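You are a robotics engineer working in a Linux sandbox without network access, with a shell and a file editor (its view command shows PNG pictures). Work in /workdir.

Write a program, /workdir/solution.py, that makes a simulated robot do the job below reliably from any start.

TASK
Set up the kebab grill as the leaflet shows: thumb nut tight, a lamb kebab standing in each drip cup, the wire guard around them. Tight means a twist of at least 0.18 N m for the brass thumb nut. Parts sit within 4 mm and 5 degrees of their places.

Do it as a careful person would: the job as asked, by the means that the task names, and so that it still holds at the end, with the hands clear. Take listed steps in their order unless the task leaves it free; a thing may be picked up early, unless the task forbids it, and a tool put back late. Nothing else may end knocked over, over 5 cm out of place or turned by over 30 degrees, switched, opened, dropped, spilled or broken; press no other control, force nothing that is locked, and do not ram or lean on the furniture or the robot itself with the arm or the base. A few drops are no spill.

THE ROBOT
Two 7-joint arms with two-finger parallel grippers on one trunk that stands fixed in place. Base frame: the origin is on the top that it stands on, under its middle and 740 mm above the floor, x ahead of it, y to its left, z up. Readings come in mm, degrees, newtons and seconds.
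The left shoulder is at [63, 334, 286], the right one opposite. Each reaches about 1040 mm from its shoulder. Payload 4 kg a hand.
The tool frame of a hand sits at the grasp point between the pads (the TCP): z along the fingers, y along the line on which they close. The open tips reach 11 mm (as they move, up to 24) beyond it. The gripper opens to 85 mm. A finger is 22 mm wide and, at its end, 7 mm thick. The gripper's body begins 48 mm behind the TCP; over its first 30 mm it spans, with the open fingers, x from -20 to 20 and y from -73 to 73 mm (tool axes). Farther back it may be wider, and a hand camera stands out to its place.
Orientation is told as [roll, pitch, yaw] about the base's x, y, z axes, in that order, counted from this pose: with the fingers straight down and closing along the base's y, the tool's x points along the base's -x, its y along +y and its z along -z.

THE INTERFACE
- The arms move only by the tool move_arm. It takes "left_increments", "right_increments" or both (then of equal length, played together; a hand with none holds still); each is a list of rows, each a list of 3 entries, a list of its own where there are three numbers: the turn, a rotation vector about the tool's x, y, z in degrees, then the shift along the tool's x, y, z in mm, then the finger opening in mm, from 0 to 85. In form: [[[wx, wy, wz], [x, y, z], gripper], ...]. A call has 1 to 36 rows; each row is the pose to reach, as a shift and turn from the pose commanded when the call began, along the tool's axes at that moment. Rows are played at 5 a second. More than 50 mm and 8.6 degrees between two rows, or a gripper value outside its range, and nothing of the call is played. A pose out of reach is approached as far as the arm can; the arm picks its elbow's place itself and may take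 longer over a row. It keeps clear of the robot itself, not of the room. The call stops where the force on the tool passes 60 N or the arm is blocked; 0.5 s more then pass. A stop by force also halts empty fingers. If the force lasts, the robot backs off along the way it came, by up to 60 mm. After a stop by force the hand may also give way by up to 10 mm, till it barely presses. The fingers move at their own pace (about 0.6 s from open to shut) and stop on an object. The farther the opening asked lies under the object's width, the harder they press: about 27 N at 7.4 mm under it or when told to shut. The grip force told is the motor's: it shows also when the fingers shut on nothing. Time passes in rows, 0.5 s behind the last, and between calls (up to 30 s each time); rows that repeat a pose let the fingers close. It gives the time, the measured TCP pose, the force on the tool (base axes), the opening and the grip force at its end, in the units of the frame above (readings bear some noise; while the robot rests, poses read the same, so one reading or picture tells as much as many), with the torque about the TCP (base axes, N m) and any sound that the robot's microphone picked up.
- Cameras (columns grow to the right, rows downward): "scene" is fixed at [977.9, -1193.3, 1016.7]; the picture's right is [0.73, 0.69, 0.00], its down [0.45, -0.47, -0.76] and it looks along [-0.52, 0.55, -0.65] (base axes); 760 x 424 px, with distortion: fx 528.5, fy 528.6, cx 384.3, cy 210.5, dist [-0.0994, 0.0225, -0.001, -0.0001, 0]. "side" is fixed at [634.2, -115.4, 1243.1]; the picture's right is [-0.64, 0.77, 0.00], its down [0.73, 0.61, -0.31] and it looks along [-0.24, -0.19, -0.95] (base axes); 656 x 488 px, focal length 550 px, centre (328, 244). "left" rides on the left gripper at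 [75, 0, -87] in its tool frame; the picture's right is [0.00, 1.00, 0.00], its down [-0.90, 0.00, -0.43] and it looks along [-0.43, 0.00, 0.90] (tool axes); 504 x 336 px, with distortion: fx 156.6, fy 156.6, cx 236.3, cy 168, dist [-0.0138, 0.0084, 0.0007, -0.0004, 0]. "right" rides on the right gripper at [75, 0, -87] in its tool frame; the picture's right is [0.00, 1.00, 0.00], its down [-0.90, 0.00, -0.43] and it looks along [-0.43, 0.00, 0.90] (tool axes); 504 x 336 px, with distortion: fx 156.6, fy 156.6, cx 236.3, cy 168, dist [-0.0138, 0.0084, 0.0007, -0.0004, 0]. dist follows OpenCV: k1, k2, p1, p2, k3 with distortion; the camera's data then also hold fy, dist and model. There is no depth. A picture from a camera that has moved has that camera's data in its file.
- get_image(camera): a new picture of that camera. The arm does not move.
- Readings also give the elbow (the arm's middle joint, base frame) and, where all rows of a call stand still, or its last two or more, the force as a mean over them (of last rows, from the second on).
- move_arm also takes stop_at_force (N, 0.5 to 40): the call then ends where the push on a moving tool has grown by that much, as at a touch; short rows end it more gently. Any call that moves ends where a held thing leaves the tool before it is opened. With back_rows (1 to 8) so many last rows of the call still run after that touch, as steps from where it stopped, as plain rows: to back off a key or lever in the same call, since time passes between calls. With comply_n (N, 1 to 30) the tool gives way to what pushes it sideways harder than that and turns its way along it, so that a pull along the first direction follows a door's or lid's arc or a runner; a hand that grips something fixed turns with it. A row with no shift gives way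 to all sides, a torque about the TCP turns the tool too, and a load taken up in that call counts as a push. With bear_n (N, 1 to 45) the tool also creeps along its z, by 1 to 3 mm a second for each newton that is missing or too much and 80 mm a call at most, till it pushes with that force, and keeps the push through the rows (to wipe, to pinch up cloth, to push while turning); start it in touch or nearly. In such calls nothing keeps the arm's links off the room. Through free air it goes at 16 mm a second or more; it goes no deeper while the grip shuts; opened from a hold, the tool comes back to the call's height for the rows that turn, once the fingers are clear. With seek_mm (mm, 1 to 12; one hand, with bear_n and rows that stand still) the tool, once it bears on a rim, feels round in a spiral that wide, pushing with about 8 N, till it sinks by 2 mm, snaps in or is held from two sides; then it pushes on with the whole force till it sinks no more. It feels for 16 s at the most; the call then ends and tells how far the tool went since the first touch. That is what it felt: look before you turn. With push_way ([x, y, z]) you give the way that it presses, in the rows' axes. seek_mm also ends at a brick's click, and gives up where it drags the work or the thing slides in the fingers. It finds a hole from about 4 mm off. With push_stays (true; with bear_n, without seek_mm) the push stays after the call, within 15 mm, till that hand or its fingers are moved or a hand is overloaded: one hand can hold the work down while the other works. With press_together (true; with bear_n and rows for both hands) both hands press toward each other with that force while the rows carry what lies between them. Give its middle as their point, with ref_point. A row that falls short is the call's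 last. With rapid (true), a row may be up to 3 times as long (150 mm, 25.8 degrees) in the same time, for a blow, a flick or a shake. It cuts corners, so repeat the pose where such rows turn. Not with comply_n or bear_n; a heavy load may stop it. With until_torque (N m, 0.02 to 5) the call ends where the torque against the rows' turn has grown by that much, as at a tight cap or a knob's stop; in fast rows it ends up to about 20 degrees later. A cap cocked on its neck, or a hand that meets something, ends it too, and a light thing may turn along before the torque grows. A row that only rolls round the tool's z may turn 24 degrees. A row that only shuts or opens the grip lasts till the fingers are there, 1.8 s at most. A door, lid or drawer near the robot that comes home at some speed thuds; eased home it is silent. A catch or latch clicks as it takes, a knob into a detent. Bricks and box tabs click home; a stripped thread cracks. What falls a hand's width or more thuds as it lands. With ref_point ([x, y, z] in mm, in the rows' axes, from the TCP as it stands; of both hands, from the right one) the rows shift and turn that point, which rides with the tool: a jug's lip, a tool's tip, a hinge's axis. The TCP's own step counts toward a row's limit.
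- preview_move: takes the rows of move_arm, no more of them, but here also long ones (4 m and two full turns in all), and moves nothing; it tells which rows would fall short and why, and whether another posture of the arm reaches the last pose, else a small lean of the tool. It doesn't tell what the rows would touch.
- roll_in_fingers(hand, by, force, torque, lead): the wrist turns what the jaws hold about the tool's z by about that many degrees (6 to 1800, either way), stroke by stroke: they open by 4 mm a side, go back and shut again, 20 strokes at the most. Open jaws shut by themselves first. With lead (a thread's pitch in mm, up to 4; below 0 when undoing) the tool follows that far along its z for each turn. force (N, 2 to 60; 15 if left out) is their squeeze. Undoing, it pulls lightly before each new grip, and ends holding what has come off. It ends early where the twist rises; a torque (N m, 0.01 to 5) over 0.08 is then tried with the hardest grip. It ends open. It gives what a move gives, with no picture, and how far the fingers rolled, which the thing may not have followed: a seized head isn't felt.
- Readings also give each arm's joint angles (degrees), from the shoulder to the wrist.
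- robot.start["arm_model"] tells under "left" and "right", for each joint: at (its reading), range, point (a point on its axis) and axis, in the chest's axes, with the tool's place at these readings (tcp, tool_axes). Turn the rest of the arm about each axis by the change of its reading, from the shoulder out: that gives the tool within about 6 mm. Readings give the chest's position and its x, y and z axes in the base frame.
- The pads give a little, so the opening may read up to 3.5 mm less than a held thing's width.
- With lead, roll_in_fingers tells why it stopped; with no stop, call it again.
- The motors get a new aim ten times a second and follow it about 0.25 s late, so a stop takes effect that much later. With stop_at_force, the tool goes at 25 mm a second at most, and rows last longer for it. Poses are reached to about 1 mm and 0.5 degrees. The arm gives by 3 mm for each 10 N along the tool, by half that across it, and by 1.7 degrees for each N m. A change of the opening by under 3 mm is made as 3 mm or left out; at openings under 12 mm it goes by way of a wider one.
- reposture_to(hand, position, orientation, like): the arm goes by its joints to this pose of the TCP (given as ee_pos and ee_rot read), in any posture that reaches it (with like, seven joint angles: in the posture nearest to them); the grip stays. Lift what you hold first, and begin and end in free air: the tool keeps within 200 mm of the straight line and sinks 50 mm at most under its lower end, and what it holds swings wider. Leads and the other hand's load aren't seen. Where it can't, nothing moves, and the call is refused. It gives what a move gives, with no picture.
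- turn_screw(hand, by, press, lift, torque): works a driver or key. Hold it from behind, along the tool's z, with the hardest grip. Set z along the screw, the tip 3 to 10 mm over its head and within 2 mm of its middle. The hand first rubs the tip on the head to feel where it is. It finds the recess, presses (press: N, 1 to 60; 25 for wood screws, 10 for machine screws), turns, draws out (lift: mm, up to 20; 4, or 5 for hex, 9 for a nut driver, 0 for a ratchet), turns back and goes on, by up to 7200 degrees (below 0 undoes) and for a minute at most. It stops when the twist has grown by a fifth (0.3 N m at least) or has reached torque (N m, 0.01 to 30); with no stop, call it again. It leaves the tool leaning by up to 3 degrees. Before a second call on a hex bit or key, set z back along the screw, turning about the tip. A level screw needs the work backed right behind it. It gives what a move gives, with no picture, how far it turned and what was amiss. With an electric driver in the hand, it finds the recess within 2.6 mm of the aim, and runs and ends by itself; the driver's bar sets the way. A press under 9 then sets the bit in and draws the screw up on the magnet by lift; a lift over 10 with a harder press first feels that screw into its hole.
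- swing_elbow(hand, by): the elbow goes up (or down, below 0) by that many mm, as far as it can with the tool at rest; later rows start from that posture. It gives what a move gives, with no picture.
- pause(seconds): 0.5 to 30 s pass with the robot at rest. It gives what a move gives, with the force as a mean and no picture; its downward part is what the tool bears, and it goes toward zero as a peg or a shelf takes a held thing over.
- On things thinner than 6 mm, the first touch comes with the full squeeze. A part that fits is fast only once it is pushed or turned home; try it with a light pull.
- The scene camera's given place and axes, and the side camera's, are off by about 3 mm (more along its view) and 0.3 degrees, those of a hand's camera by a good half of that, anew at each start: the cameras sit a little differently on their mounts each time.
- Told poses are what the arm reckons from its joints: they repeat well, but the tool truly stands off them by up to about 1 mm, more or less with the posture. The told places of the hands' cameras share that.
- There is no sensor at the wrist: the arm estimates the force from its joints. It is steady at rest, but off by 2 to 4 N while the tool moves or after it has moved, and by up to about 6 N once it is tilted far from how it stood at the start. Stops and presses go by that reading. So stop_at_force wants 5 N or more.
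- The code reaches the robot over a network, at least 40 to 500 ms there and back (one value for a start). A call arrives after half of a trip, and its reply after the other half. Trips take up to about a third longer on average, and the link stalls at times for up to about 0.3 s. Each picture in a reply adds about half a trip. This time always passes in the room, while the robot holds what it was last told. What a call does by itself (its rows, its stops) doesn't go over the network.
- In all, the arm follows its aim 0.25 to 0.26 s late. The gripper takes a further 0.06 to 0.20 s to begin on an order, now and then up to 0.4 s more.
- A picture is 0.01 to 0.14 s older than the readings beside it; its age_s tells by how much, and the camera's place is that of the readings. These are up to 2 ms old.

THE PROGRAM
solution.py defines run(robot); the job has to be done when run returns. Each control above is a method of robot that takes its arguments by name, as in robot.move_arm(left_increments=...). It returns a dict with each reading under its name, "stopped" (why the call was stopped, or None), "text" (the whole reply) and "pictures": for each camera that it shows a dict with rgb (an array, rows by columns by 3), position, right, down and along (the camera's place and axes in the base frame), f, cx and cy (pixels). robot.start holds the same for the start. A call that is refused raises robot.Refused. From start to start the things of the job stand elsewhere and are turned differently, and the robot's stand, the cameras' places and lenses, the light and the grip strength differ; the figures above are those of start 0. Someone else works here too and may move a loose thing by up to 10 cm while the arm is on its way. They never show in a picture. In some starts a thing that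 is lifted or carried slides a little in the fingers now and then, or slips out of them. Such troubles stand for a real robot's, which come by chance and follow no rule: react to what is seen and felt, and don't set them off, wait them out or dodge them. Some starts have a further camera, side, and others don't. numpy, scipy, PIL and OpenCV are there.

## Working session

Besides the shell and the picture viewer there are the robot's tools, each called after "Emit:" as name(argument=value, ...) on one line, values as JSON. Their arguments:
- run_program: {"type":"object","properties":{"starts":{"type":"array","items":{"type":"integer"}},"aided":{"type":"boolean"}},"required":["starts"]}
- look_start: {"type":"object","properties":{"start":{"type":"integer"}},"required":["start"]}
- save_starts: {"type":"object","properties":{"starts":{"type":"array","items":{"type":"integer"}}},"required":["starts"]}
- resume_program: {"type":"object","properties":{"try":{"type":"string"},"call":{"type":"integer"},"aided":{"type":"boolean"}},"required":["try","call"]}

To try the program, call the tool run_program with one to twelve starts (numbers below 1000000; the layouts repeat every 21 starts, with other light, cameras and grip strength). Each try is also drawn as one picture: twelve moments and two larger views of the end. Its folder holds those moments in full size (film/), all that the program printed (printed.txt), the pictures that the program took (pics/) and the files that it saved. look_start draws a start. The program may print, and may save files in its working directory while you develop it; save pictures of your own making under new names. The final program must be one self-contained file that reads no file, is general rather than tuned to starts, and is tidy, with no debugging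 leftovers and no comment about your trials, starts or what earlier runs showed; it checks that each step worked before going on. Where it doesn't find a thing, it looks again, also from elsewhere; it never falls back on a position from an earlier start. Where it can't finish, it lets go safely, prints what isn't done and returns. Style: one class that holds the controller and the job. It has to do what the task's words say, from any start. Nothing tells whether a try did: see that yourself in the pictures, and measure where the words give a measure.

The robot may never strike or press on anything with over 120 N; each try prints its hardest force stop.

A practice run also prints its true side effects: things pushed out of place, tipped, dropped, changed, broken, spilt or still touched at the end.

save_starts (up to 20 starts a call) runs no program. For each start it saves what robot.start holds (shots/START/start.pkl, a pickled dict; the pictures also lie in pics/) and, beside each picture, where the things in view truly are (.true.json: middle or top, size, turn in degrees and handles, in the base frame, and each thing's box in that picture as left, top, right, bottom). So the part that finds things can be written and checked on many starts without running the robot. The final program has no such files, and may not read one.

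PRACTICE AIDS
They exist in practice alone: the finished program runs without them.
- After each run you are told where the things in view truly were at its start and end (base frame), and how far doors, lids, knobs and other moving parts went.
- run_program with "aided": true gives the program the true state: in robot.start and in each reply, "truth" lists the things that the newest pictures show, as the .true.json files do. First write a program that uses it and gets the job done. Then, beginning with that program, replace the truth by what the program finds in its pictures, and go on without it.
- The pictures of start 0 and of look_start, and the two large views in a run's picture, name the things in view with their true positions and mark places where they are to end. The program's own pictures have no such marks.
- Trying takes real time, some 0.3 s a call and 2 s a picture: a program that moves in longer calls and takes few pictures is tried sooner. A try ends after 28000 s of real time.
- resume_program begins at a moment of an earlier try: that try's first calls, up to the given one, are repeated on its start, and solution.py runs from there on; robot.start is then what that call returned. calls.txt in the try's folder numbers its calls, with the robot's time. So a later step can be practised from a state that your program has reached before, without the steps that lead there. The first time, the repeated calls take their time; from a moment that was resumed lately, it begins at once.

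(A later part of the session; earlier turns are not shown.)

View /tmp/s201c.png

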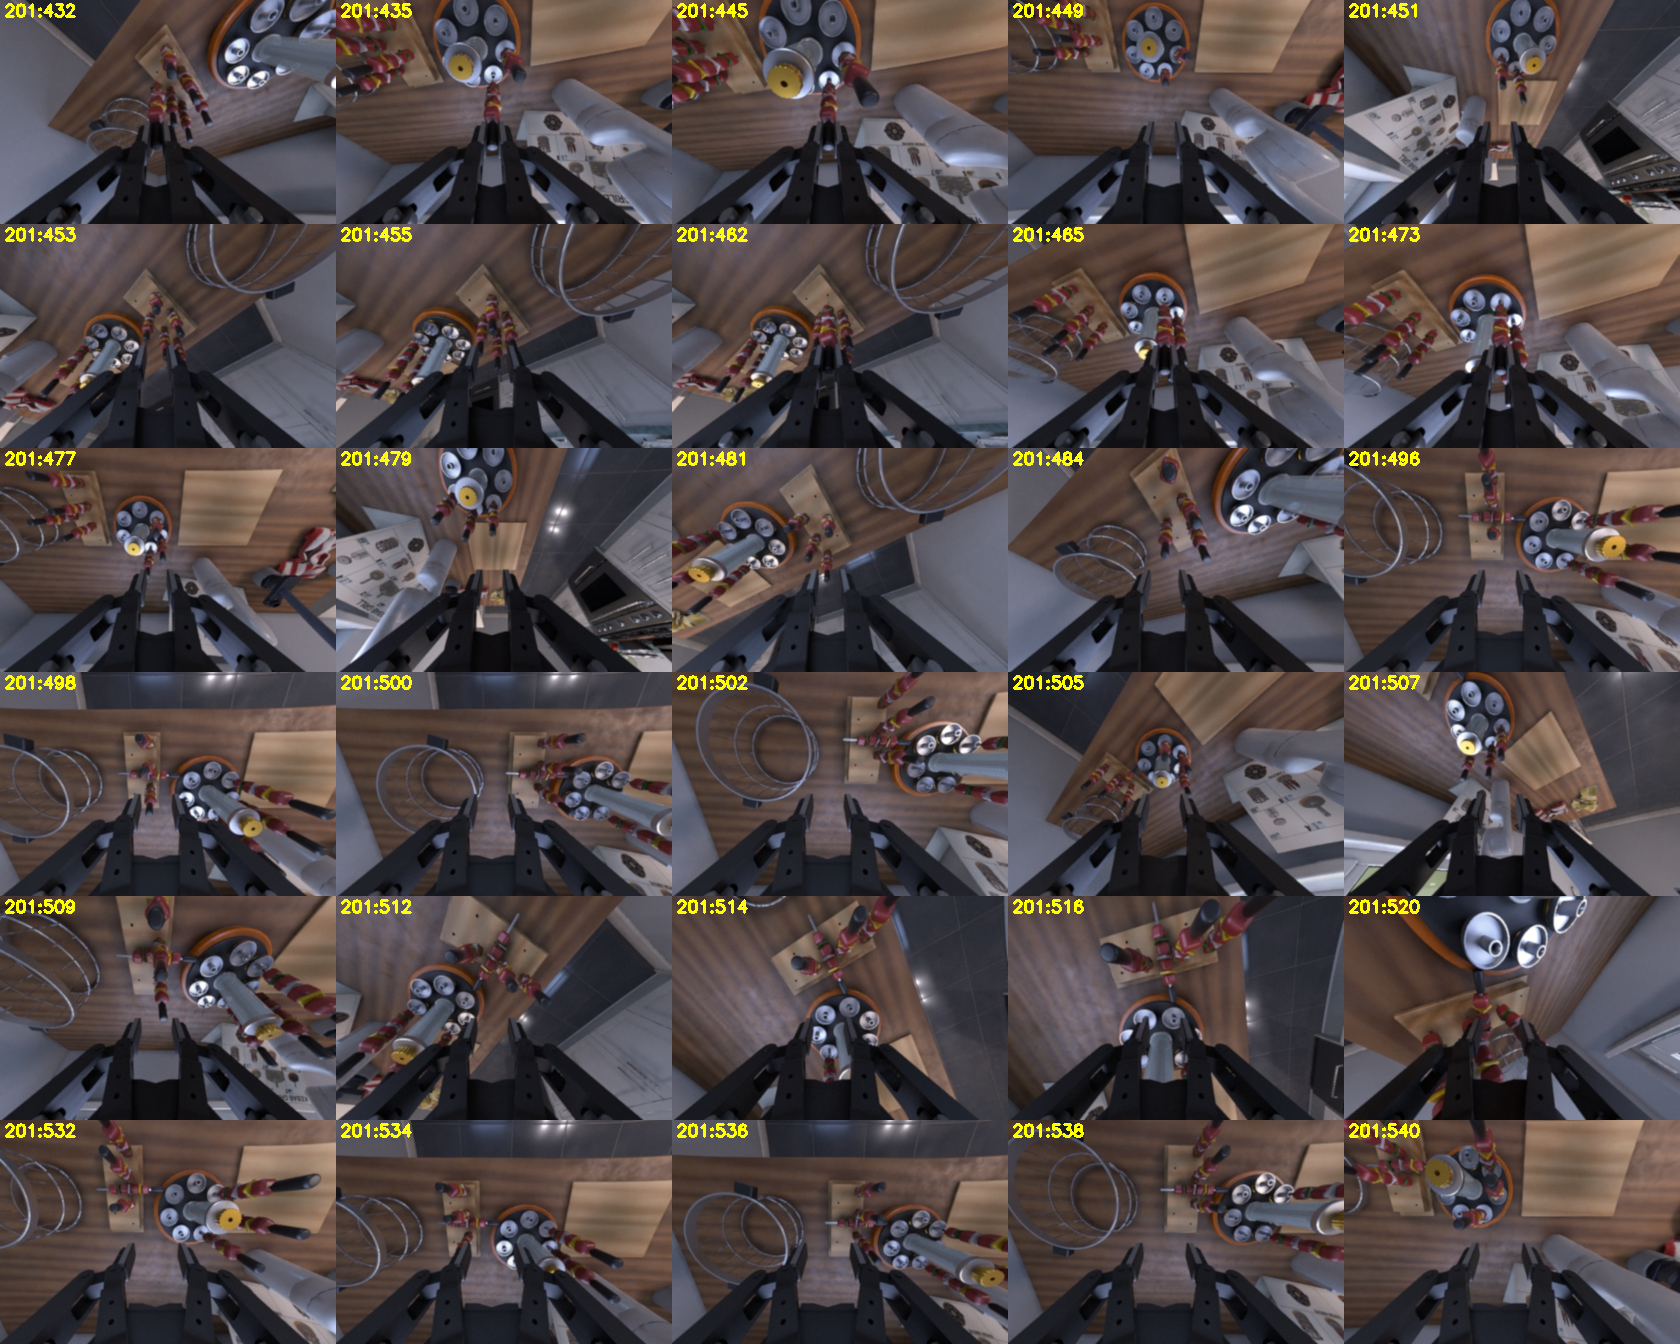

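View /tmp/slast.png

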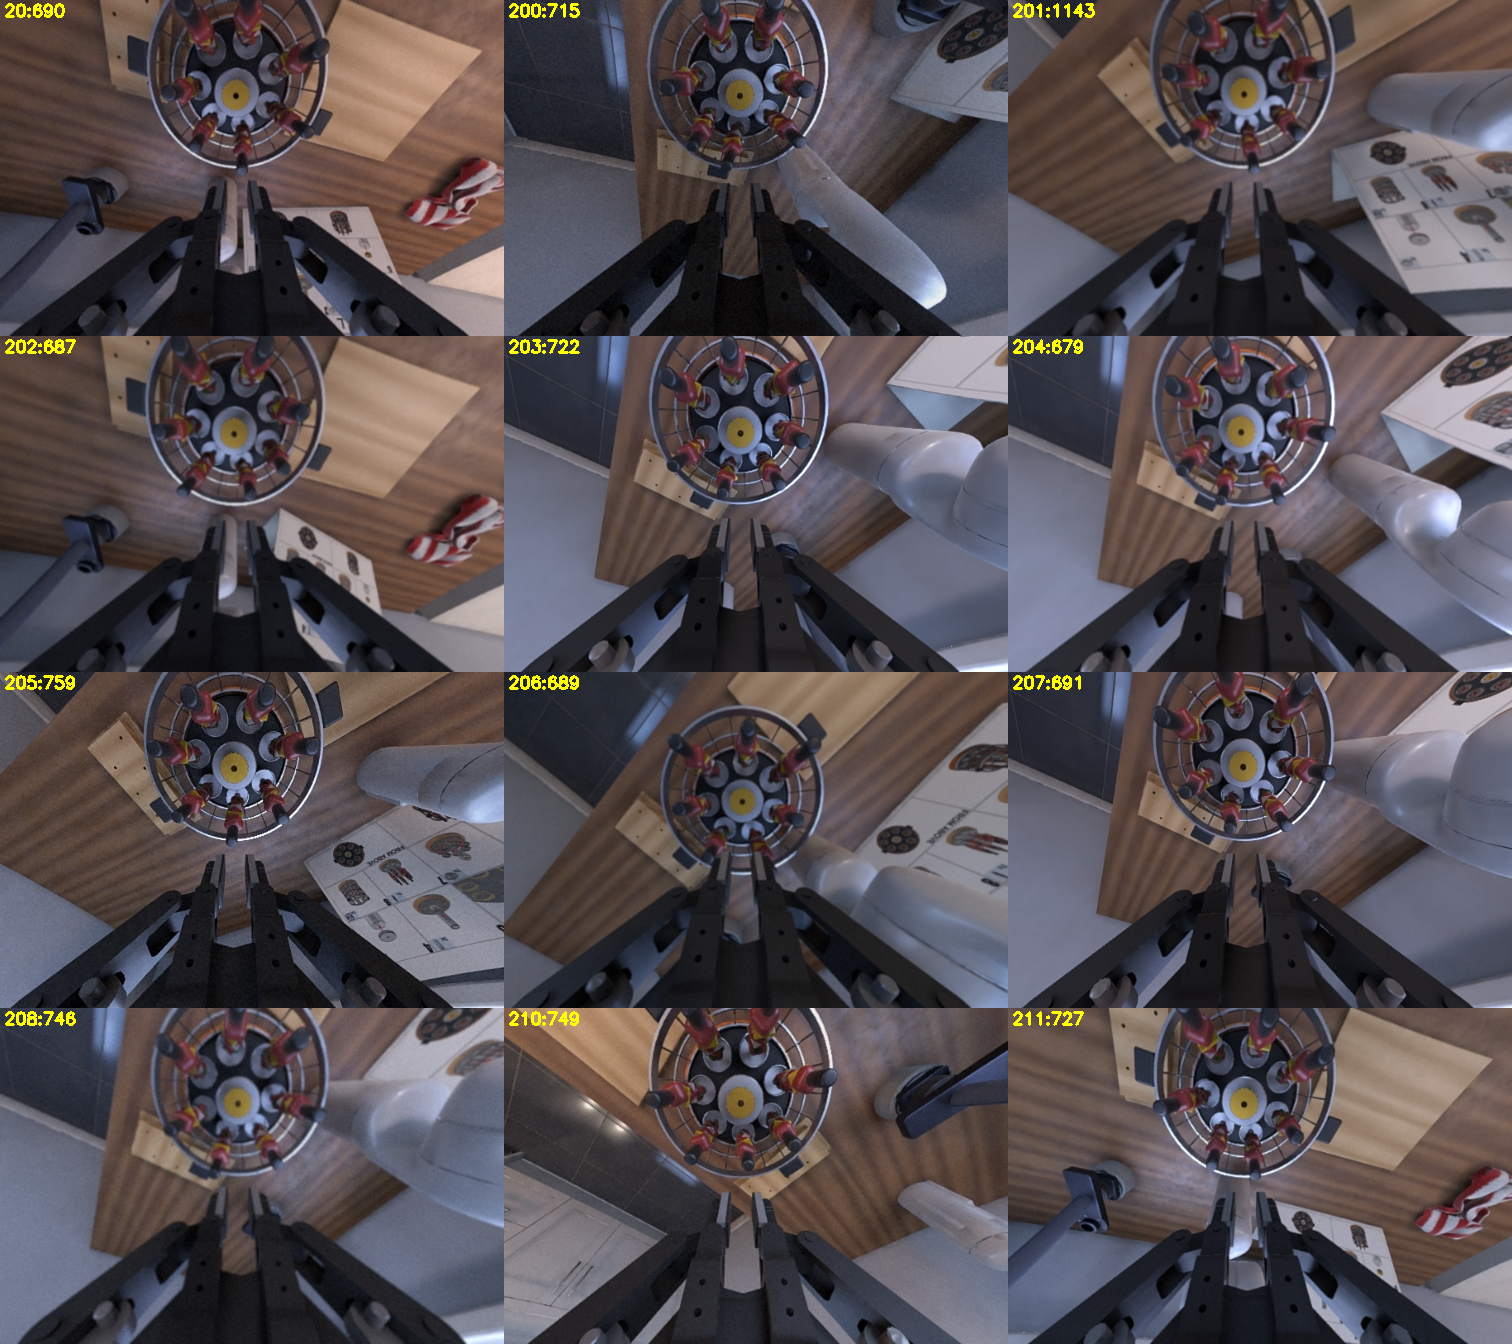

